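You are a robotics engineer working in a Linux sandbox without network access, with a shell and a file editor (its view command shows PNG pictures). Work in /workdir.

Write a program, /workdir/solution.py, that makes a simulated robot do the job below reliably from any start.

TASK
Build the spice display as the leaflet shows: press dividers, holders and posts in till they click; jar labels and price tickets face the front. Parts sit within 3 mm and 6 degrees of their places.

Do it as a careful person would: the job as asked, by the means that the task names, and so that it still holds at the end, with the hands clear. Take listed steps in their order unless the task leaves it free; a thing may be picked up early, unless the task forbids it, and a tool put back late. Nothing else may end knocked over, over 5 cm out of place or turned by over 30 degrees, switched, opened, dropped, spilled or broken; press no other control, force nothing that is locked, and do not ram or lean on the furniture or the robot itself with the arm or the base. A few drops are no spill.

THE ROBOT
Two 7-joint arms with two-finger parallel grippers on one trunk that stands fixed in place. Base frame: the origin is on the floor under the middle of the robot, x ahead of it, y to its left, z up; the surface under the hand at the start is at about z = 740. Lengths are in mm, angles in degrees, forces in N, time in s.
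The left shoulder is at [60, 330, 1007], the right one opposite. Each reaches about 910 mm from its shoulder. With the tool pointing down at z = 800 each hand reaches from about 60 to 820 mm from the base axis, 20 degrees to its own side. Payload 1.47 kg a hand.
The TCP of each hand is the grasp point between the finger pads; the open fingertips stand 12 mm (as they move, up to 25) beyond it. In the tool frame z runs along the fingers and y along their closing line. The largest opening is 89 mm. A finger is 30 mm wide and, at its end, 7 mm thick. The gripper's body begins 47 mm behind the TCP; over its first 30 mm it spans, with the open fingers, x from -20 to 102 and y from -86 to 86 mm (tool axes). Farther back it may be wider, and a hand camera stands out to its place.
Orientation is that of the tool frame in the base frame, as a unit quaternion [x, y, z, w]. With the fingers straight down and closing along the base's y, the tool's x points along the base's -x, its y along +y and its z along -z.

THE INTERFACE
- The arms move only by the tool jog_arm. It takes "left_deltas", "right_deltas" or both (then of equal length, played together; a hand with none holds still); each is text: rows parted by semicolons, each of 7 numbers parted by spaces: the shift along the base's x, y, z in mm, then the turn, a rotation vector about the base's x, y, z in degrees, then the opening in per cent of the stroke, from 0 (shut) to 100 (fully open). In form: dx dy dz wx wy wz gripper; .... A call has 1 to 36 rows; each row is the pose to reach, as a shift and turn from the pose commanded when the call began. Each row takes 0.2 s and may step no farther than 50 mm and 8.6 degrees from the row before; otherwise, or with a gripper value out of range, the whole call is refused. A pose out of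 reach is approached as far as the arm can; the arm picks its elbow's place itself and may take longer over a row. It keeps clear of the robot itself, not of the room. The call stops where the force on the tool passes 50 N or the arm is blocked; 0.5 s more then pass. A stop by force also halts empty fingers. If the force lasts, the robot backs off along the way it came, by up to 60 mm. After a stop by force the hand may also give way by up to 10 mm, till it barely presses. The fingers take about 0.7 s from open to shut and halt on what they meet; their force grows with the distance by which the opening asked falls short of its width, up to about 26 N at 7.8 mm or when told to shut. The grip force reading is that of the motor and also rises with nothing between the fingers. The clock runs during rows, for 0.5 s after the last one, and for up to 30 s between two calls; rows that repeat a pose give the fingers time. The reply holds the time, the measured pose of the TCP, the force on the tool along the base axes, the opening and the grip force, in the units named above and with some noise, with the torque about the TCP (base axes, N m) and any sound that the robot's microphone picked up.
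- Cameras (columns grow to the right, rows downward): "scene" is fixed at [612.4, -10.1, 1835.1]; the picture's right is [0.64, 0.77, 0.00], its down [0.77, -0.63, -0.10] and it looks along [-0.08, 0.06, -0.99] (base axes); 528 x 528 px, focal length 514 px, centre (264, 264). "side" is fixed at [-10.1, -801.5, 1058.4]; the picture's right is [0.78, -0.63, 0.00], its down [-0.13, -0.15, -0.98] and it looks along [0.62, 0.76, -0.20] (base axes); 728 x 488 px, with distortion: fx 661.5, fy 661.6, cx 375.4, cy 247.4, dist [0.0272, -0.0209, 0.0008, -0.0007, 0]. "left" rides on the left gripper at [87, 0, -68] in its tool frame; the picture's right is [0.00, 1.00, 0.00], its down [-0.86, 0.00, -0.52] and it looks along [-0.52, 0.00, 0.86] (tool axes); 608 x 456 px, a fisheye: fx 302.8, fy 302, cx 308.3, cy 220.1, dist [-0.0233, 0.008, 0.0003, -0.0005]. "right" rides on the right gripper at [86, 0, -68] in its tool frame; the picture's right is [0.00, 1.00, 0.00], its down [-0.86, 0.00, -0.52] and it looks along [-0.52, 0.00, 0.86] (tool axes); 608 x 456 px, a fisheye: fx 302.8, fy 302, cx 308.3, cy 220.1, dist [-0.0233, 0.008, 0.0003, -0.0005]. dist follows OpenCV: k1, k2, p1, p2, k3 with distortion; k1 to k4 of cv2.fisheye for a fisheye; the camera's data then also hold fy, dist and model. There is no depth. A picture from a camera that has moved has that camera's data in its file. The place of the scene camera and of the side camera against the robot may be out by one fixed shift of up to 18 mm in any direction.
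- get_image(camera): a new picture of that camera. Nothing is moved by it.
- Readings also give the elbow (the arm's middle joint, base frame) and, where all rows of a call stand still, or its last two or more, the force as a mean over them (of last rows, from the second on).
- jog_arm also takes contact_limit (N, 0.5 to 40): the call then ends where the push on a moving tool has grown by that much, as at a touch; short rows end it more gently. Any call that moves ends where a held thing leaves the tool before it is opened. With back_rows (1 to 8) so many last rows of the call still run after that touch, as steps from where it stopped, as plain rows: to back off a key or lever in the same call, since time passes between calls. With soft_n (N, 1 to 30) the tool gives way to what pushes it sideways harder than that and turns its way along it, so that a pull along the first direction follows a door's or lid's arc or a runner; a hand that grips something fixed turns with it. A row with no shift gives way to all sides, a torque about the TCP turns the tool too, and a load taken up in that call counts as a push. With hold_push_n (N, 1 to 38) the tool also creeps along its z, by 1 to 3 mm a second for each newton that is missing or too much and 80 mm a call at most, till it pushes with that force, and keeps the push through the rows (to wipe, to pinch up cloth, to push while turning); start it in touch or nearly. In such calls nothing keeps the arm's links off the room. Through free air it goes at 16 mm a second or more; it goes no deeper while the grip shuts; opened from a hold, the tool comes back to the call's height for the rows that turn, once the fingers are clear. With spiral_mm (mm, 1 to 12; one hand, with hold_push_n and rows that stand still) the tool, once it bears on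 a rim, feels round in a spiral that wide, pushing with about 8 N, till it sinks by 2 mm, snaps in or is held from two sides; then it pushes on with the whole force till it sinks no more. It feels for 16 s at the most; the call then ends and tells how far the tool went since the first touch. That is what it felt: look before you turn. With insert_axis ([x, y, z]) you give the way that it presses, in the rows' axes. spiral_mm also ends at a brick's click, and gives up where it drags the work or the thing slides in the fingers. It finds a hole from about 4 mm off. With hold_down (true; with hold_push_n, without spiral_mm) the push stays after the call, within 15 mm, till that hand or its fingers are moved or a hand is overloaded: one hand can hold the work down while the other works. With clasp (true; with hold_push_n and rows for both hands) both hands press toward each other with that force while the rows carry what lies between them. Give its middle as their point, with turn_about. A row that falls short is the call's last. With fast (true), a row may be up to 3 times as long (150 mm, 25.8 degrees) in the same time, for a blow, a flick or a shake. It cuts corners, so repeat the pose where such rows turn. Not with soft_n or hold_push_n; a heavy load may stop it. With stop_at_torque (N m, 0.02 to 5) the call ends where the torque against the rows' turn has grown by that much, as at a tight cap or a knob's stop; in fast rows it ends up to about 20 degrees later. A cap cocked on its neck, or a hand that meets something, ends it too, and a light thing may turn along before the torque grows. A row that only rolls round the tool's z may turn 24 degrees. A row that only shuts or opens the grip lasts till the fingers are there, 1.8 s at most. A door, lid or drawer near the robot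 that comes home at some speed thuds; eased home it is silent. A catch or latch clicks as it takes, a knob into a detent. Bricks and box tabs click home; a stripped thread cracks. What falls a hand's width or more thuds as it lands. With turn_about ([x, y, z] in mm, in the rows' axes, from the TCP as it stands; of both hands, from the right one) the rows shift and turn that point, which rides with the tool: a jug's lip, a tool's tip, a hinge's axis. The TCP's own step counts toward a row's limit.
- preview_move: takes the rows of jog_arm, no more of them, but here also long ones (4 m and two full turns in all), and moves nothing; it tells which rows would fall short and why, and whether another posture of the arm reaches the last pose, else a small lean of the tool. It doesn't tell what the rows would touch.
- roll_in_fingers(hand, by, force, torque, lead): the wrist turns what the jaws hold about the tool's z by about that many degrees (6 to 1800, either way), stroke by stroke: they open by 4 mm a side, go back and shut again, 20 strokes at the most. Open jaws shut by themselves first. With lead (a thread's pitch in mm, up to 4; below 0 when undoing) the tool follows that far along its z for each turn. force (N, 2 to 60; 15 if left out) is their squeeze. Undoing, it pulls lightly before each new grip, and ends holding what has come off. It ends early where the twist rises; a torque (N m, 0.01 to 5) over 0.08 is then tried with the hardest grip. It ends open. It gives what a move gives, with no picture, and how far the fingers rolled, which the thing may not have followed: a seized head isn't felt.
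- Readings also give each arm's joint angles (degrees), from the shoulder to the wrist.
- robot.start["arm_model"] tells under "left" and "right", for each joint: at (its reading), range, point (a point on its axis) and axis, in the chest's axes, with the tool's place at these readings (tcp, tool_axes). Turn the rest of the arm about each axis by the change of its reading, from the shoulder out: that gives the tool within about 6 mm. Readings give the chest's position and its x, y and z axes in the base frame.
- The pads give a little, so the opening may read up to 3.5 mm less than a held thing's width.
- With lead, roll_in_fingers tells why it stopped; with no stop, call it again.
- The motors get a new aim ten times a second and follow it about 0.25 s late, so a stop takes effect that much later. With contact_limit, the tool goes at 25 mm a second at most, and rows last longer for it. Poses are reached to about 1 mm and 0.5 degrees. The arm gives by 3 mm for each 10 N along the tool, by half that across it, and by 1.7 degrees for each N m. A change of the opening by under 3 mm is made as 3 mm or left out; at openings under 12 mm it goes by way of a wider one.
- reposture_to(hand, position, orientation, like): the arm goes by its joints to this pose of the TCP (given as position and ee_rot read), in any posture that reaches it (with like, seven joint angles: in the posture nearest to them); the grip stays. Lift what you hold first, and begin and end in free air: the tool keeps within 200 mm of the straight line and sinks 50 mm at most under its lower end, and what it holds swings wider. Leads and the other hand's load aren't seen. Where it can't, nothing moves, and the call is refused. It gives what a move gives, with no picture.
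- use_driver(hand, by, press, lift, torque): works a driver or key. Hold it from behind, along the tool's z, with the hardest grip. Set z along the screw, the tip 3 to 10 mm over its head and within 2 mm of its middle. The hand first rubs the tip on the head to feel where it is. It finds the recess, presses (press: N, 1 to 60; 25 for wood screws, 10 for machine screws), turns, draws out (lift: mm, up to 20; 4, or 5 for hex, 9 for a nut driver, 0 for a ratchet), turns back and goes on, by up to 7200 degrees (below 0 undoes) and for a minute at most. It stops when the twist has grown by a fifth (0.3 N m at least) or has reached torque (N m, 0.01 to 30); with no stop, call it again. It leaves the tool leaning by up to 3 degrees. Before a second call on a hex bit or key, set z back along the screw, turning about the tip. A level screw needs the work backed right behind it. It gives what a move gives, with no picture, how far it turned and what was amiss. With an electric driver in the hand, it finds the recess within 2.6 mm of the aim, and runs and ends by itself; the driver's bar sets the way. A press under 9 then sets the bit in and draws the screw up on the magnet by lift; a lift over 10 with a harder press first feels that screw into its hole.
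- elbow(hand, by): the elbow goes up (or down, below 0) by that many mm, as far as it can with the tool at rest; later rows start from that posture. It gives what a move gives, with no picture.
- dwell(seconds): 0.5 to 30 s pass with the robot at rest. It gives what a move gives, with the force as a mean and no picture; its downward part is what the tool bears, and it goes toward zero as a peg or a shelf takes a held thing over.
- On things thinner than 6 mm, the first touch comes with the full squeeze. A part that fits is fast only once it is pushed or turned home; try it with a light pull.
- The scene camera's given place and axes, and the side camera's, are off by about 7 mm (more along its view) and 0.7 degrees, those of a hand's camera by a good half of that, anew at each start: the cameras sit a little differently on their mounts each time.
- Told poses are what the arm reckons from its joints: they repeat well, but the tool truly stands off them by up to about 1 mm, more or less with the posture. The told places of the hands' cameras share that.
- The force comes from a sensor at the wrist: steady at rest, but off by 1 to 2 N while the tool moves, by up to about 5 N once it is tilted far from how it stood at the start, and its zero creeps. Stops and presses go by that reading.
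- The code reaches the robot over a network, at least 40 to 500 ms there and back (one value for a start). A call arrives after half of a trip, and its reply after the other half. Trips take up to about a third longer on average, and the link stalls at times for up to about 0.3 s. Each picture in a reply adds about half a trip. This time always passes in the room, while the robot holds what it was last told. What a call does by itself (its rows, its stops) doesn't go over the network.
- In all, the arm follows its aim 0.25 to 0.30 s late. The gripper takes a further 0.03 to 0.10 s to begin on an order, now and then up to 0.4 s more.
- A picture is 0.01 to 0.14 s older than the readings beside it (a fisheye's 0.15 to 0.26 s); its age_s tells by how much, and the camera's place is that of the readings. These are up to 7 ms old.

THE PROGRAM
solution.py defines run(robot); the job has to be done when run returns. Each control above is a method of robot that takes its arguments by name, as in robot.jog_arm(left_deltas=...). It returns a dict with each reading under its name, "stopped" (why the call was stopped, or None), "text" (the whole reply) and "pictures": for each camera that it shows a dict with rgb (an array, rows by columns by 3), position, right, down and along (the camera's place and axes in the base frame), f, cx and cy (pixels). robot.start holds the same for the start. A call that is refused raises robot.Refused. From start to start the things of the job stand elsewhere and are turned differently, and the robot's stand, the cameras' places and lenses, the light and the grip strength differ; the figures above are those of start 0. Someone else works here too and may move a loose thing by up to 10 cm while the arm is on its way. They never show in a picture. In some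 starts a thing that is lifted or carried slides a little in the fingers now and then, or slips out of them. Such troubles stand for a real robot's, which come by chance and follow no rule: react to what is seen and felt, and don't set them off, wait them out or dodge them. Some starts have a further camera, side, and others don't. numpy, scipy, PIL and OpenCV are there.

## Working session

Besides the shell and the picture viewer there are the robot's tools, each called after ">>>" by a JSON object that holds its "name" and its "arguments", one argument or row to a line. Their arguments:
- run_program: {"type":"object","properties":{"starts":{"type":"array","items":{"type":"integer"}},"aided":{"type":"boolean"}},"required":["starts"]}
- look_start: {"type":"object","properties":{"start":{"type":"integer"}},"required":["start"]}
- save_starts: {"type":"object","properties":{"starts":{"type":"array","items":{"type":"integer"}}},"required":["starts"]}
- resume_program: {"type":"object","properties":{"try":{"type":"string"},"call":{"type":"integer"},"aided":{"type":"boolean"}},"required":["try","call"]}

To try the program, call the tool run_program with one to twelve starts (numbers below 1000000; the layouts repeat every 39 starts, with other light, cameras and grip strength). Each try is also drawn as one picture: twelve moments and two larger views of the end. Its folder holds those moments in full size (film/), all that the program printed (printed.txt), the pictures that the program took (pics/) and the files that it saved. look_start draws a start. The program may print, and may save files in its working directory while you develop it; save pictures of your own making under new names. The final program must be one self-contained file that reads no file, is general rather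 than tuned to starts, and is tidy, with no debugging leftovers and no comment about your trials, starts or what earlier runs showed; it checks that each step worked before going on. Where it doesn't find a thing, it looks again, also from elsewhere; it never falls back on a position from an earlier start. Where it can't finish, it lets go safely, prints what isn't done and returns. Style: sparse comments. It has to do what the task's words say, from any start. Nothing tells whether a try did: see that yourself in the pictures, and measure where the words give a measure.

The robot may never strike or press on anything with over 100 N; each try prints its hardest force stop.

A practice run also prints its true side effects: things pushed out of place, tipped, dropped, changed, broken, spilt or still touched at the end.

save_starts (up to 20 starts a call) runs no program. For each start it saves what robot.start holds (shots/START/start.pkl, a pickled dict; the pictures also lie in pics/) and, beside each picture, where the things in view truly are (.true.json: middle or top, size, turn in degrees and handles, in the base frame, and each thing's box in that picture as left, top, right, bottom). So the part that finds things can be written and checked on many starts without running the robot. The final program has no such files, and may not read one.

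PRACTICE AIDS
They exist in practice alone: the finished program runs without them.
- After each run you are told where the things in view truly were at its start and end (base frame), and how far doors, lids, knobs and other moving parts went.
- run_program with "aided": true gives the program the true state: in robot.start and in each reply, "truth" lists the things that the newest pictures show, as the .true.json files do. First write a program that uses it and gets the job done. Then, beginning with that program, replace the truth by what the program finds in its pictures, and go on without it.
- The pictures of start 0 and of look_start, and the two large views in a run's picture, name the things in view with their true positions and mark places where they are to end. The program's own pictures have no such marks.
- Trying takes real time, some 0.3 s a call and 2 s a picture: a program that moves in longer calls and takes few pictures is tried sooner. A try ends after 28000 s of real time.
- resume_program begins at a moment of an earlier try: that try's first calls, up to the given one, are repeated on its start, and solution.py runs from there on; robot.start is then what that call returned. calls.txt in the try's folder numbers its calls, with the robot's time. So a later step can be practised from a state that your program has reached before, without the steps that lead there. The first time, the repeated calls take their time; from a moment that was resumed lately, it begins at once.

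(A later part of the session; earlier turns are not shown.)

>>> {"name": "run_program", "arguments": {
  "starts": [1,9,13,17,22,26,31,33],
  "aided": true
}}

```text
start 1: the program ran to its end; ended at 2011 s after 635 calls; force stops 0; side effects: none; picture: runs/020_start1/film.png
truly, at the start (base frame, mm): header sign middle [664.0, -240.0, 779.0], turned -90.0 degrees; red price ticket middle [498.0, 280.0, 770.0], turned -90.0 degrees; chilli flake jar middle [698.0, 360.0, 794.0], turned -76.0 degrees; chilli flake jar middle [598.0, 440.0, 794.0], turned -112.0 degrees; yellow price ticket middle [498.0, 440.0, 770.0], turned -90.0 degrees; five spice jar middle [698.0, 280.0, 794.0], turned -82.0 degrees; five spice jar middle [598.0, 360.0, 794.0], turned -65.0 degrees; green price ticket middle [498.0, 360.0, 770.0], turned -90.0 degrees; green pepper jar middle [698.0, 440.0, 794.0], turned -100.0 degrees; green pepper jar middle [598.0, 280.0, 794.0], turned -107.0 degrees; lane divider middle [518.0, -162.0, 768.0], turned -90.0 degrees; lane divider middle [518.0, -214.0, 768.0], turned -90.0 degrees; lane divider middle [518.0, -266.0, 768.0], turned -90.0 degrees; lane divider middle [518.0, -318.0, 768.0], turned -90.0 degrees; ticket holder middle [613.0, -158.0, 758.0], turned -90.0 degrees; ticket holder middle [689.0, -385.0, 746.0], turned -18.0 degrees
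truly, at the end (base frame, mm): header sign middle [664.0, -240.0, 779.0], turned -90.0 degrees; red price ticket middle [512.0, 205.0, 741.0], turned -91.0 degrees; chilli flake jar middle [698.0, 360.0, 794.0], turned -76.0 degrees; chilli flake jar middle [598.0, 440.0, 794.0], turned -112.0 degrees; yellow price ticket middle [498.0, 440.0, 770.0], turned -90.0 degrees; five spice jar middle [698.0, 280.0, 794.0], turned -82.0 degrees; five spice jar middle [598.0, 360.0, 794.0], turned -65.0 degrees; green price ticket middle [498.0, 360.0, 770.0], turned -90.0 degrees; green pepper jar middle [698.0, 440.0, 794.0], turned -100.0 degrees; green pepper jar middle [598.0, 280.0, 794.0], turned -107.0 degrees; lane divider middle [610.0, 147.0, 774.0], turned -90.0 degrees; lane divider middle [610.0, 89.0, 774.0], turned -90.0 degrees; lane divider middle [610.0, 31.0, 774.0], turned -90.0 degrees; lane divider middle [610.0, -27.0, 774.0], turned -90.0 degrees; ticket holder middle [548.0, 119.0, 764.0], turned 90.0 degrees; ticket holder middle [548.0, 2.0, 764.0], turned -90.0 degrees
Not done: holder 2 dev step limit
Not done: red ticket dev step limit
Stopped: dev time limit. Not done: yellow ticket, green ticket

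start 9: the program ran to its end; ended at 1378 s after 481 calls; force stops 0; side effects: none; picture: runs/020_start9/film.png
truly, at the start (base frame, mm): header sign middle [664.0, -140.0, 779.0], turned -90.0 degrees; red price ticket middle [498.0, 380.0, 770.0], turned -90.0 degrees; chilli flake jar middle [698.0, 460.0, 794.0], turned -76.0 degrees; chilli flake jar middle [598.0, 540.0, 794.0], turned -112.0 degrees; yellow price ticket middle [498.0, 540.0, 770.0], turned -90.0 degrees; five spice jar middle [717.0, 383.0, 794.0], turned 91.0 degrees; five spice jar middle [598.0, 460.0, 794.0], turned -65.0 degrees; green price ticket middle [498.0, 460.0, 770.0], turned -90.0 degrees; green pepper jar middle [698.0, 540.0, 794.0], turned -100.0 degrees; green pepper jar middle [598.0, 380.0, 794.0], turned -107.0 degrees; lane divider middle [518.0, -62.0, 768.0], turned -90.0 degrees; lane divider middle [518.0, -114.0, 768.0], turned -90.0 degrees; lane divider middle [518.0, -166.0, 768.0], turned -90.0 degrees; lane divider middle [518.0, -218.0, 768.0], turned -90.0 degrees; ticket holder middle [613.0, -58.0, 758.0], turned -90.0 degrees; ticket holder middle [613.0, -140.0, 758.0], turned -90.0 degrees
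truly, at the end (base frame, mm): header sign middle [664.0, -140.0, 779.0], turned -90.0 degrees; red price ticket middle [549.0, 219.0, 776.0], turned -90.0 degrees; chilli flake jar middle [698.0, 460.0, 794.0], turned -76.0 degrees; chilli flake jar middle [598.0, 540.0, 794.0], turned -112.0 degrees; yellow price ticket middle [549.0, 161.0, 780.0], turned -90.0 degrees; five spice jar middle [717.0, 383.0, 794.0], turned 91.0 degrees; five spice jar middle [598.0, 460.0, 794.0], turned -65.0 degrees; green price ticket middle [551.0, 103.0, 781.0], turned -90.0 degrees; green pepper jar middle [698.0, 540.0, 794.0], turned -100.0 degrees; green pepper jar middle [598.0, 380.0, 794.0], turned -107.0 degrees; lane divider middle [610.0, 247.0, 774.0], turned -90.0 degrees; lane divider middle [610.0, 189.0, 774.0], turned -90.0 degrees; lane divider middle [610.0, 131.0, 774.0], turned -90.0 degrees; lane divider middle [610.0, 73.0, 774.0], turned -90.0 degrees; ticket holder middle [582.0, 84.0, 784.0], turned 140.0 degrees; ticket holder middle [549.0, 161.0, 764.0], turned -90.0 degrees
Not done: holder 1 there is no way to grip the holder
The display is built.

start 13: the program ran to its end; ended at 1529 s after 529 calls; force stops 0; side effects: none; picture: runs/020_start13/film.png
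truly, at the start (base frame, mm): header sign middle [664.0, -240.0, 779.0], turned -90.0 degrees; red price ticket middle [498.0, 280.0, 770.0], turned -90.0 degrees; chilli flake jar middle [698.0, 360.0, 794.0], turned -76.0 degrees; chilli flake jar middle [598.0, 440.0, 794.0], turned -112.0 degrees; yellow price ticket middle [498.0, 440.0, 770.0], turned -90.0 degrees; five spice jar middle [698.0, 280.0, 794.0], turned -82.0 degrees; five spice jar middle [598.0, 360.0, 794.0], turned -65.0 degrees; green price ticket middle [498.0, 360.0, 770.0], turned -90.0 degrees; green pepper jar middle [698.0, 440.0, 794.0], turned -100.0 degrees; green pepper jar middle [598.0, 280.0, 794.0], turned -107.0 degrees; lane divider middle [518.0, -162.0, 768.0], turned -90.0 degrees; lane divider middle [518.0, -214.0, 768.0], turned -90.0 degrees; lane divider middle [518.0, -266.0, 768.0], turned -90.0 degrees; lane divider middle [518.0, -318.0, 768.0], turned -90.0 degrees; ticket holder middle [613.0, -158.0, 758.0], turned -90.0 degrees; ticket holder middle [613.0, -240.0, 758.0], turned -90.0 degrees
truly, at the end (base frame, mm): header sign middle [664.0, -240.0, 779.0], turned -90.0 degrees; red price ticket middle [548.0, 118.0, 780.0], turned -90.0 degrees; chilli flake jar middle [698.0, 360.0, 794.0], turned -76.0 degrees; chilli flake jar middle [598.0, 440.0, 794.0], turned -112.0 degrees; yellow price ticket middle [549.0, 60.0, 780.0], turned -90.0 degrees; five spice jar middle [698.0, 280.0, 794.0], turned -82.0 degrees; five spice jar middle [598.0, 360.0, 794.0], turned -65.0 degrees; green price ticket middle [549.0, 2.0, 786.0], turned -90.0 degrees; green pepper jar middle [698.0, 440.0, 794.0], turned -100.0 degrees; green pepper jar middle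 [598.0, 280.0, 794.0], turned -107.0 degrees; lane divider middle [610.0, 147.0, 774.0], turned -90.0 degrees; lane divider middle [610.0, 89.0, 774.0], turned -90.0 degrees; lane divider middle [610.0, 31.0, 774.0], turned -90.0 degrees; lane divider middle [610.0, -27.0, 774.0], turned -90.0 degrees; ticket holder middle [548.0, 60.0, 764.0], turned -90.0 degrees; ticket holder middle [548.0, 119.0, 764.0], turned -90.0 degrees
Not done: holder 3 dev step limit
The display is built.

start 17: the program ran to its end; ended at 1552 s after 534 calls; force stops 0; side effects: none; picture: runs/020_start17/film.png
truly, at the start (base frame, mm): header sign middle [614.0, -290.0, 779.0], turned -90.0 degrees; red price ticket middle [454.0, 228.0, 770.0], turned -87.0 degrees; chilli flake jar middle [649.0, 320.0, 794.0], turned -73.0 degrees; chilli flake jar middle [544.0, 394.0, 794.0], turned -109.0 degrees; yellow price ticket middle [445.0, 388.0, 770.0], turned -87.0 degrees; five spice jar middle [653.0, 240.0, 794.0], turned -79.0 degrees; five spice jar middle [549.0, 314.0, 794.0], turned -62.0 degrees; green price ticket middle [449.0, 308.0, 770.0], turned -87.0 degrees; green pepper jar middle [644.0, 400.0, 794.0], turned -97.0 degrees; green pepper jar middle [553.0, 234.0, 794.0], turned -104.0 degrees; lane divider middle [468.0, -212.0, 768.0], turned -90.0 degrees; lane divider middle [468.0, -264.0, 768.0], turned -90.0 degrees; lane divider middle [468.0, -316.0, 768.0], turned -90.0 degrees; lane divider middle [468.0, -368.0, 768.0], turned -90.0 degrees; ticket holder middle [563.0, -208.0, 758.0], turned -90.0 degrees; ticket holder middle [563.0, -290.0, 758.0], turned -90.0 degrees
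truly, at the end (base frame, mm): header sign middle [614.0, -290.0, 779.0], turned -90.0 degrees; red price ticket middle [499.0, 67.0, 780.0], turned -90.0 degrees; chilli flake jar middle [649.0, 320.0, 794.0], turned -73.0 degrees; chilli flake jar middle [544.0, 394.0, 794.0], turned -109.0 degrees; yellow price ticket middle [433.0, 407.0, 760.0], turned -88.0 degrees; five spice jar middle [653.0, 240.0, 794.0], turned -79.0 degrees; five spice jar middle [549.0, 314.0, 794.0], turned -62.0 degrees; green price ticket middle [499.0, -48.0, 780.0], turned -90.0 degrees; green pepper jar middle [644.0, 400.0, 794.0], turned -97.0 degrees; green pepper jar middle [553.0, 234.0, 794.0], turned -104.0 degrees; lane divider middle [560.0, 97.0, 774.0], turned -90.0 degrees; lane divider middle [560.0, 39.0, 774.0], turned -90.0 degrees; lane divider middle [560.0, -19.0, 774.0], turned -90.0 degrees; lane divider middle [560.0, -77.0, 774.0], turned -90.0 degrees; ticket holder middle [498.0, 11.0, 764.0], turned -90.0 degrees; ticket holder middle [498.0, 68.0, 764.0], turned -90.0 degrees
Not done: yellow ticket dev step limit
The display is built.

start 22: the program ran to its end; ended at 1189 s after 442 calls; force stops 0; side effects: none; picture: runs/020_start22/film.png
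truly, at the start (base frame, mm): header sign middle [564.0, -290.0, 779.0], turned -90.0 degrees; red price ticket middle [398.0, 230.0, 770.0], turned -90.0 degrees; chilli flake jar middle [598.0, 310.0, 794.0], turned -76.0 degrees; chilli flake jar middle [498.0, 390.0, 794.0], turned -112.0 degrees; yellow price ticket middle [398.0, 390.0, 770.0], turned -90.0 degrees; five spice jar middle [598.0, 230.0, 794.0], turned -82.0 degrees; five spice jar middle [498.0, 310.0, 794.0], turned -65.0 degrees; green price ticket middle [398.0, 310.0, 770.0], turned -90.0 degrees; green pepper jar middle [598.0, 390.0, 794.0], turned -100.0 degrees; green pepper jar middle [498.0, 230.0, 794.0], turned -107.0 degrees; lane divider middle [418.0, -212.0, 768.0], turned -90.0 degrees; lane divider middle [418.0, -264.0, 768.0], turned -90.0 degrees; lane divider middle [418.0, -316.0, 768.0], turned -90.0 degrees; lane divider middle [418.0, -368.0, 768.0], turned -90.0 degrees; ticket holder middle [513.0, -208.0, 758.0], turned -90.0 degrees; ticket holder middle [513.0, -290.0, 758.0], turned -90.0 degrees
truly, at the end (base frame, mm): header sign middle [564.0, -290.0, 779.0], turned -90.0 degrees; red price ticket middle [446.0, 69.0, 780.0], turned -90.0 degrees; chilli flake jar middle [598.0, 310.0, 794.0], turned -76.0 degrees; chilli flake jar middle [498.0, 390.0, 794.0], turned -112.0 degrees; yellow price ticket middle [449.0, 11.0, 780.0], turned -90.0 degrees; five spice jar middle [598.0, 230.0, 794.0], turned -82.0 degrees; five spice jar middle [498.0, 310.0, 794.0], turned -65.0 degrees; green price ticket middle [448.0, -48.0, 780.0], turned -90.0 degrees; green pepper jar middle [598.0, 390.0, 794.0], turned -100.0 degrees; green pepper jar middle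 [498.0, 230.0, 794.0], turned -107.0 degrees; lane divider middle [510.0, 97.0, 774.0], turned -90.0 degrees; lane divider middle [510.0, 39.0, 774.0], turned -90.0 degrees; lane divider middle [510.0, -19.0, 774.0], turned -90.0 degrees; lane divider middle [510.0, -77.0, 774.0], turned -90.0 degrees; ticket holder middle [448.0, 11.0, 764.0], turned -90.0 degrees; ticket holder middle [448.0, 68.0, 765.0], turned -90.0 degrees
The display is built.

start 26: the program ran to its end; ended at 1472 s after 489 calls; force stops 0; side effects: none; picture: runs/020_start26/film.png
truly, at the start (base frame, mm): header sign middle [534.0, -528.0, 767.0], turned 0.0 degrees; red price ticket middle [357.0, 119.0, 770.0], turned -85.0 degrees; chilli flake jar middle [549.0, 216.0, 794.0], turned -71.0 degrees; chilli flake jar middle [443.0, 287.0, 794.0], turned -107.0 degrees; yellow price ticket middle [343.0, 278.0, 770.0], turned -85.0 degrees; five spice jar middle [556.0, 137.0, 794.0], turned -77.0 degrees; five spice jar middle [450.0, 208.0, 794.0], turned -60.0 degrees; green price ticket middle [350.0, 199.0, 770.0], turned -85.0 degrees; green pepper jar middle [556.0, 293.0, 794.0], turned 136.0 degrees; green pepper jar middle [464.0, 135.0, 794.0], turned -2.0 degrees; lane divider middle [368.0, -312.0, 768.0], turned -90.0 degrees; lane divider middle [368.0, -364.0, 768.0], turned -90.0 degrees; lane divider middle [368.0, -416.0, 768.0], turned -90.0 degrees; lane divider middle [368.0, -468.0, 768.0], turned -90.0 degrees; ticket holder middle [463.0, -308.0, 758.0], turned -90.0 degrees; ticket holder middle [463.0, -390.0, 758.0], turned -90.0 degrees
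truly, at the end (base frame, mm): header sign middle [534.0, -528.0, 767.0], turned 0.0 degrees; red price ticket middle [399.0, -32.0, 780.0], turned -90.0 degrees; chilli flake jar middle [549.0, 216.0, 794.0], turned -71.0 degrees; chilli flake jar middle [443.0, 287.0, 794.0], turned -107.0 degrees; yellow price ticket middle [399.0, -90.0, 780.0], turned -90.0 degrees; five spice jar middle [556.0, 137.0, 794.0], turned -77.0 degrees; five spice jar middle [450.0, 208.0, 794.0], turned -60.0 degrees; green price ticket middle [399.0, -147.0, 780.0], turned -90.0 degrees; green pepper jar middle [556.0, 293.0, 794.0], turned 136.0 degrees; green pepper jar middle [464.0, 135.0, 794.0], turned -2.0 degrees; lane divider middle [460.0, -3.0, 774.0], turned -90.0 degrees; lane divider middle [460.0, -61.0, 774.0], turned -90.0 degrees; lane divider middle [460.0, -119.0, 774.0], turned -90.0 degrees; lane divider middle [460.0, -177.0, 774.0], turned -90.0 degrees; ticket holder middle [398.0, -32.0, 764.0], turned 90.0 degrees; ticket holder middle [398.0, -90.0, 764.0], turned 90.0 degrees
The display is built.

start 31: the program ran to its end; ended at 1305 s after 472 calls; force stops 0; side effects: none; picture: runs/020_start31/film.png
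truly, at the start (base frame, mm): header sign middle [564.0, -140.0, 779.0], turned -90.0 degrees; red price ticket middle [405.0, 370.0, 770.0], turned -85.0 degrees; chilli flake jar middle [597.0, 467.0, 794.0], turned -71.0 degrees; chilli flake jar middle [490.0, 538.0, 794.0], turned -107.0 degrees; yellow price ticket middle [391.0, 529.0, 770.0], turned -85.0 degrees; five spice jar middle [604.0, 388.0, 794.0], turned -77.0 degrees; five spice jar middle [498.0, 459.0, 794.0], turned -60.0 degrees; green price ticket middle [398.0, 450.0, 770.0], turned -85.0 degrees; green pepper jar middle [590.0, 547.0, 794.0], turned -95.0 degrees; green pepper jar middle [498.0, 386.0, 794.0], turned -167.0 degrees; lane divider middle [418.0, -62.0, 768.0], turned -90.0 degrees; lane divider middle [418.0, -114.0, 768.0], turned -90.0 degrees; lane divider middle [418.0, -166.0, 768.0], turned -90.0 degrees; lane divider middle [418.0, -218.0, 768.0], turned -90.0 degrees; ticket holder middle [513.0, -58.0, 758.0], turned -90.0 degrees; ticket holder middle [623.0, -288.0, 746.0], turned 175.0 degrees
truly, at the end (base frame, mm): header sign middle [564.0, -140.0, 779.0], turned -90.0 degrees; red price ticket middle [449.0, 218.0, 780.0], turned -90.0 degrees; chilli flake jar middle [597.0, 467.0, 794.0], turned -71.0 degrees; chilli flake jar middle [490.0, 538.0, 794.0], turned -107.0 degrees; yellow price ticket middle [448.0, 160.0, 780.0], turned -90.0 degrees; five spice jar middle [604.0, 388.0, 794.0], turned -77.0 degrees; five spice jar middle [498.0, 459.0, 794.0], turned -60.0 degrees; green price ticket middle [448.0, 102.0, 780.0], turned -90.0 degrees; green pepper jar middle [590.0, 547.0, 794.0], turned -95.0 degrees; green pepper jar middle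 [498.0, 386.0, 794.0], turned -167.0 degrees; lane divider middle [510.0, 247.0, 774.0], turned -90.0 degrees; lane divider middle [510.0, 189.0, 774.0], turned -90.0 degrees; lane divider middle [510.0, 131.0, 774.0], turned -90.0 degrees; lane divider middle [510.0, 73.0, 774.0], turned -90.0 degrees; ticket holder middle [448.0, 219.0, 764.0], turned -90.0 degrees; ticket holder middle [448.0, 160.0, 764.0], turned -90.0 degrees
The display is built.

start 33: the program ran to its end; ended at 1292 s after 482 calls; force stops 0; side effects: none; picture: runs/020_start33/film.png
truly, at the start (base frame, mm): header sign middle [703.0, -237.0, 779.0], turned -163.0 degrees; red price ticket middle [498.0, 280.0, 770.0], turned -90.0 degrees; chilli flake jar middle [698.0, 360.0, 794.0], turned -76.0 degrees; chilli flake jar middle [598.0, 440.0, 794.0], turned -112.0 degrees; yellow price ticket middle [498.0, 440.0, 770.0], turned -90.0 degrees; five spice jar middle [698.0, 280.0, 794.0], turned -82.0 degrees; five spice jar middle [598.0, 360.0, 794.0], turned -65.0 degrees; green price ticket middle [498.0, 360.0, 770.0], turned -90.0 degrees; green pepper jar middle [698.0, 440.0, 794.0], turned -100.0 degrees; green pepper jar middle [598.0, 280.0, 794.0], turned -107.0 degrees; lane divider middle [518.0, -162.0, 768.0], turned -90.0 degrees; lane divider middle [518.0, -214.0, 768.0], turned -90.0 degrees; lane divider middle [518.0, -266.0, 768.0], turned -90.0 degrees; lane divider middle [518.0, -318.0, 768.0], turned -90.0 degrees; ticket holder middle [613.0, -158.0, 758.0], turned -90.0 degrees; ticket holder middle [695.0, -389.0, 746.0], turned 166.0 degrees
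truly, at the end (base frame, mm): header sign middle [703.0, -237.0, 779.0], turned -163.0 degrees; red price ticket middle [548.0, 119.0, 780.0], turned -90.0 degrees; chilli flake jar middle [698.0, 360.0, 794.0], turned -76.0 degrees; chilli flake jar middle [598.0, 440.0, 794.0], turned -112.0 degrees; yellow price ticket middle [549.0, 61.0, 780.0], turned -90.0 degrees; five spice jar middle [698.0, 280.0, 794.0], turned -82.0 degrees; five spice jar middle [598.0, 360.0, 794.0], turned -65.0 degrees; green price ticket middle [549.0, 3.0, 780.0], turned -90.0 degrees; green pepper jar middle [698.0, 440.0, 794.0], turned -100.0 degrees; green pepper jar middle [598.0, 280.0, 794.0], turned -107.0 degrees; lane divider middle [610.0, 147.0, 774.0], turned -90.0 degrees; lane divider middle [610.0, 89.0, 774.0], turned -90.0 degrees; lane divider middle [610.0, 31.0, 774.0], turned -90.0 degrees; lane divider middle [610.0, -27.0, 774.0], turned -90.0 degrees; ticket holder middle [548.0, 118.0, 764.0], turned -90.0 degrees; ticket holder middle [548.0, 3.0, 764.0], turned -90.0 degrees
The display is built.
```

```bash
cd /workdir; ls; ls dev; wc -l src/*.py
```

```text
dev
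pics
runs
shots
solution.py
src
start0
view
__pycache__
ba1.py
ba2.py
build.py
cam.py
corr0.npy
corr0L.npy
d1.py
d2.py
e1.py
e2.py
e3.py
e4.py
e5.py
e6.py
ev.sh
fake.py
fix9.pkl
g1.py
good_019_dev.py
h1.py
h2.py
h3.py
h4.py
h5.py
h6.py
h7.py
h8.py
h9.py
hooks.py
j1.pkl
j1.py
j2.py
j3.py
j4.py
j5.py
k1.py
k2.py
k3.py
k4.py
kin.py
layouts.py
leaf.py
log.txt
lst.py
m1.py
m2.py
m3.py
mk9.py
mk9b.py
mont.py
mz.py
off.py
rb.py
rec.py
rec_013.pkl
res.py
s1.py
s2.py
s3.py
set9.pkl
show.py
sol.py
st.sh
state.py
t_fall.py
t_job.py
t_kin.py
t_plan.py
top.py
tr.py
v.py
v000.pkl
x_cfg.py
x_drop.py
x_pinch.py
x_survey.py
   282 src/a_shapes.py
   154 src/b_vision.py
   244 src/b_vision2.py
   267 src/b_vision3.py
   395 src/c_arms.py
   191 src/d_plan.py
   236 src/e_look.py
   485 src/f_job.py
  2254 total
```

```bash
cd /workdir/dev; cat ev.sh; bash ev.sh 020 | head -200
```

```text
#!/bin/bash
# ev.sh NNN: events of steps with drops
for d in ../runs/$1_*; do echo "== $(basename $d)"; awk '/^STEP/{if(show)printf "%s\n",buf; buf=$0; sub(/ [0-9.]+ [0-9]+ [0-9.]+ [0-9.]+$/,"",buf); buf="["substr(buf,6)"]"; show=0; next}
/^DROP/{show=1; buf=buf" DROP"$(NF-6)"/"$(NF-5)$(NF-4)" "$(NF-3)" "$(NF-2)")"} /^found/{buf=buf" found"$(NF-5)" "$(NF-4)" "$(NF-3)" "$(NF-1)$NF}
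/^TROUBLE/{show=1; x=$0; sub(/TROUBLE (the |there is )?/,"",x); if(x!~/slipped/||buf!~/DROP[^;]*$/)buf=buf" !"substr(x,1,46); buf=buf";"} /^SKIP/{buf=buf" SKIP"} /^(aside|drag)/{buf=buf" "$1} /^plan/{if(show)buf=buf" P"} /^seat/{buf=buf (($0~/True/)?" OK":" miss")} END{if(show)print buf}' $d/log.txt; done
== 020_start1
[divider 1] DROP3/21(517.2 -161.9 790.6); found(517.4 -161.8 752.1 t0.4)1.04 P OK
[divider 4] DROP1/20(516.8 -318.0 771.1); found(517.5 -317.8 752.3 t0.2)1.07 P OK
[post 1] DROP22/22(685.6 140.2 778.6); found(685.9 140.9 758.5 t0.2)1.1 P OK
[post 2] DROP22/22(685.8 -19.3 778.6); found(685.8 -19.8 758.8 t0.2)1.1 P OK
[holder 1] DROP25/25(548.7 118.9 776.6); found(488.2 99.9 745.4 t90.0)1.17 P miss OK
[holder 2] DROP22/27(548.0 60.1 825.4); found(549.8 70.3 777.4 t180.0)0.81 drag found(539.8 59.9 763.9 t82.2)0.86 P !left arm fell short; P SKIP
[holder 3] found(616.0 -403.5 745.3 t90.0)1.11 DROP10/25(523.9 -7.3 831.4); found(415.9 -52.5 745.4 t90.0)1.17 P OK
[red ticket] DROP10/18(529.4 182.9 814.9); found(528.7 183.9 740.3 t90.0)1.26 P !fingers did not close on the red ticket (0.0 m; found(529.5 188.9 740.4 t90.0)1.26 P !fingers did not close on the red ticket (0.0 m; found(530.1 194.2 740.4 t90.0)1.27 P !fingers did not close on the red ticket (0.0 m; found(529.4 201.1 740.5 t90.0)1.18 P !fingers did not close on the red ticket (0.0 m; found(530.5 205.0 740.3 t90.0)1.18 P !fingers did not close on the red ticket (48.8 ; found(530.3 204.8 740.3 t90.0)1.22 SKIP
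== 020_start13
[divider 1] DROP3/21(517.4 -161.9 791.5); found(517.6 -162.1 752.6 t0.3)1.09 P OK
[divider 4] DROP20/20(609.6 -26.8 776.9); found(609.8 -26.9 759.0 t0.1)1.17 P OK
[post 2] DROP0/21(715.0 -299.7 798.1); found(715.3 -299.6 761.4 t0.0)0.95 P OK
[holder 2] DROP23/23(547.8 59.0 776.5); found(550.3 59.6 765.3 t0.0)0.92 P miss OK
[holder 3] DROP26/26(549.2 2.7 776.7); found(556.7 -2.4 749.8 t3.0)0.86 !no way to grip the holder; found(560.5 2.5 750.5 t5.4)0.92 P !fingers did not close on the holder (34.7 mm); found(560.8 2.6 765.2 t0.0)0.82 P !fingers did not close on the holder (0.0 mm); found(562.0 0.9 751.8 t7.3)0.88 P found(561.6 0.9 752.6 t7.8)0.95 P !fingers did not close on the holder (20.7 mm); found(561.5 2.0 750.2 t0.2)0.95 P !fingers did not close on the holder (34.7 mm); found(563.8 2.0 750.3 t3.5)0.88 P SKIP
[red ticket] !red ticket slipped out of the fingers; found(498.1 280.4 751.9 t0.0)1.03 P OK
[green ticket] DROP23/23(549.0 2.8 790.0); found(548.4 2.4 768.3 t1.2)0.99 P OK
== 020_start17
[divider 1] DROP3/21(467.4 -211.6 791.3); found(467.8 -211.4 752.2 t0.5)1.09 P OK
[post 2] DROP13/22(640.1 -104.8 828.7); found(639.3 -126.5 760.7 t89.6)0.92 P !post slipped out of the fingers; found(649.8 -118.9 758.5 t90.0)0.86 P OK
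[yellow ticket] DROP2/23(444.7 388.0 783.0); found(446.1 389.6 752.1 t3.0)1.06 P !yellow ticket slipped out of the fingers; found(409.8 386.7 753.6 t72.7)1.35 P !fingers did not close on the yellow ticket (0.; found(413.4 394.9 753.6 t69.7)1.35 P !fingers did not close on the yellow ticket (0.; found(414.6 400.3 753.2 t68.9)1.33 P !stopped in row 3 (left hand): the held thing l; P !fingers did not close on the yellow ticket (0.; found(416.3 406.4 753.7 t67.1)1.35 SKIP
[green ticket] DROP22/22(497.6 -48.1 789.9); found(499.1 -54.7 771.3 t24.5)1.05 P OK
== 020_start22
[divider 1] DROP0/21(417.9 -210.7 765.9); found(418.5 -211.6 751.5 t0.3)1.1 P OK
[divider 2] DROP20/20(510.3 39.7 776.7); found(510.4 40.2 759.4 t0.5)1.1 P OK
[divider 3] DROP2/20(417.4 -314.6 780.0); found(418.6 -315.2 751.5 t0.4)1.06 P OK
[divider 4] DROP20/20(510.3 -75.8 776.8); found(510.8 -76.2 759.4 t0.1)1.13 P OK
[post 1] DROP2/23(616.5 -229.0 812.7); found(616.3 -228.8 761.4 t0.1)0.88 P OK
[holder 3] DROP16/26(456.5 -82.6 840.3); found(389.2 -36.2 745.6 t90.0)1.24 P miss OK
[red ticket] DROP18/18(448.7 70.8 790.2); found(448.6 79.8 772.1 t26.1)1.05 P miss OK
== 020_start26
[divider 4] DROP1/20(368.0 -467.6 771.1); found(368.5 -468.0 751.9 t0.3)1.12 P OK
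[post 1] DROP1/23(566.6 -329.8 802.7); found(526.5 -195.6 763.9 t90.0)0.9 !no way to grip the post; found(566.3 -329.6 761.2 t0.0)0.94 P OK
[post 2] DROP1/22(565.6 -450.8 802.7); found(566.7 -450.1 761.2 t0.1)0.84 P OK
[holder 1] DROP25/25(398.9 -31.9 776.9); found(334.0 -31.6 745.5 t90.0)1.21 P miss OK
[holder 2] DROP25/25(398.4 -89.8 776.7); found(327.1 -101.5 745.5 t90.0)1.23 P OK
[yellow ticket] DROP0/23(343.1 279.1 765.8); found(343.4 278.6 752.4 t3.5)1.05 P OK
[green ticket] DROP3/22(350.0 199.4 799.2); found(350.2 199.3 751.8 t0.0)1.13 P OK
== 020_start31
[divider 2] DROP10/20(464.4 38.5 795.5); found(466.4 23.9 745.5 t59.0)1.19 drag found(448.3 15.3 746.0 t68.1)1.2 P OK
[divider 4] DROP13/20(497.6 37.9 797.0); found(497.8 37.6 747.6 t0.0)1.11 P OK
[post 1] DROP2/23(615.7 -79.3 812.5); found(615.9 -80.1 761.6 t0.0)0.95 P OK
[post 2] DROP22/22(586.1 81.1 779.1); found(585.8 80.5 759.2 t0.1)1.1 P OK
[red ticket] DROP1/17(404.0 370.1 771.8); found(404.6 368.9 752.5 t4.9)1.2 P OK
[yellow ticket] DROP23/23(447.6 160.6 791.1); found(448.4 160.5 762.4 t0.6)0.97 P OK
== 020_start33
[divider 4] DROP1/20(516.5 -318.3 770.8); found(517.1 -318.4 752.9 t0.3)1.18 P OK
[post 1] DROP22/22(686.1 139.6 779.2); found(686.0 139.5 767.3 t0.0)0.99 P OK
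[post 2] DROP23/24(685.5 -19.3 778.5); found(685.9 -20.6 758.9 t0.1)1.2 P OK
[holder 1] DROP25/25(548.0 118.3 776.2); found(550.2 118.7 765.1 t0.0)0.86 P OK
[holder 3] DROP24/24(513.9 -5.3 829.8); found(471.6 56.2 745.6 t90.0)1.23 P OK
[red ticket] DROP3/18(497.9 279.9 798.9); found(498.2 281.9 751.8 t0.0)1.05 P OK
[yellow ticket] DROP26/26(548.1 61.4 790.3); found(549.9 61.5 762.2 t3.9)1.06 P miss OK
[green ticket] DROP3/23(497.1 360.5 799.4); found(497.8 360.1 751.7 t0.0)1.13 P OK
== 020_start9
[divider 3] DROP20/20(610.1 131.5 777.5); found(611.1 131.9 759.7 t0.2)1.2 P OK
[post 1] DROP1/23(716.0 -81.4 803.5); found(717.3 -79.4 762.2 t0.0)1.02 P OK
[post 2] DROP19/22(686.6 79.4 796.9); found(686.5 79.8 759.7 t0.0)1.21 P OK
[holder 1] DROP13/25(574.3 114.2 842.3); found(574.4 87.7 785.0 t89.4)0.83 !no way to grip the holder; found(574.7 87.5 784.9 t90.9)0.96 !no way to grip the holder; found(574.4 87.5 785.4 t90.5)0.91 !no way to grip the holder; found(574.7 87.8 785.8 t91.2)0.89 !no way to grip the holder; found(574.9 87.9 785.7 t91.3)0.95 !no way to grip the holder; found(574.9 87.6 785.4 t90.6)0.96 !no way to grip the holder; found(574.6 87.2 785.2 t91.2)0.91 !no way to grip the holder; SKIP
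[yellow ticket] DROP23/23(549.4 161.2 791.5); found(549.7 159.8 766.8 t9.5)1.04 P OK
[green ticket] DROP43/43(549.6 102.5 791.4); found(552.1 103.9 761.5 t5.1)0.91 P OK
```

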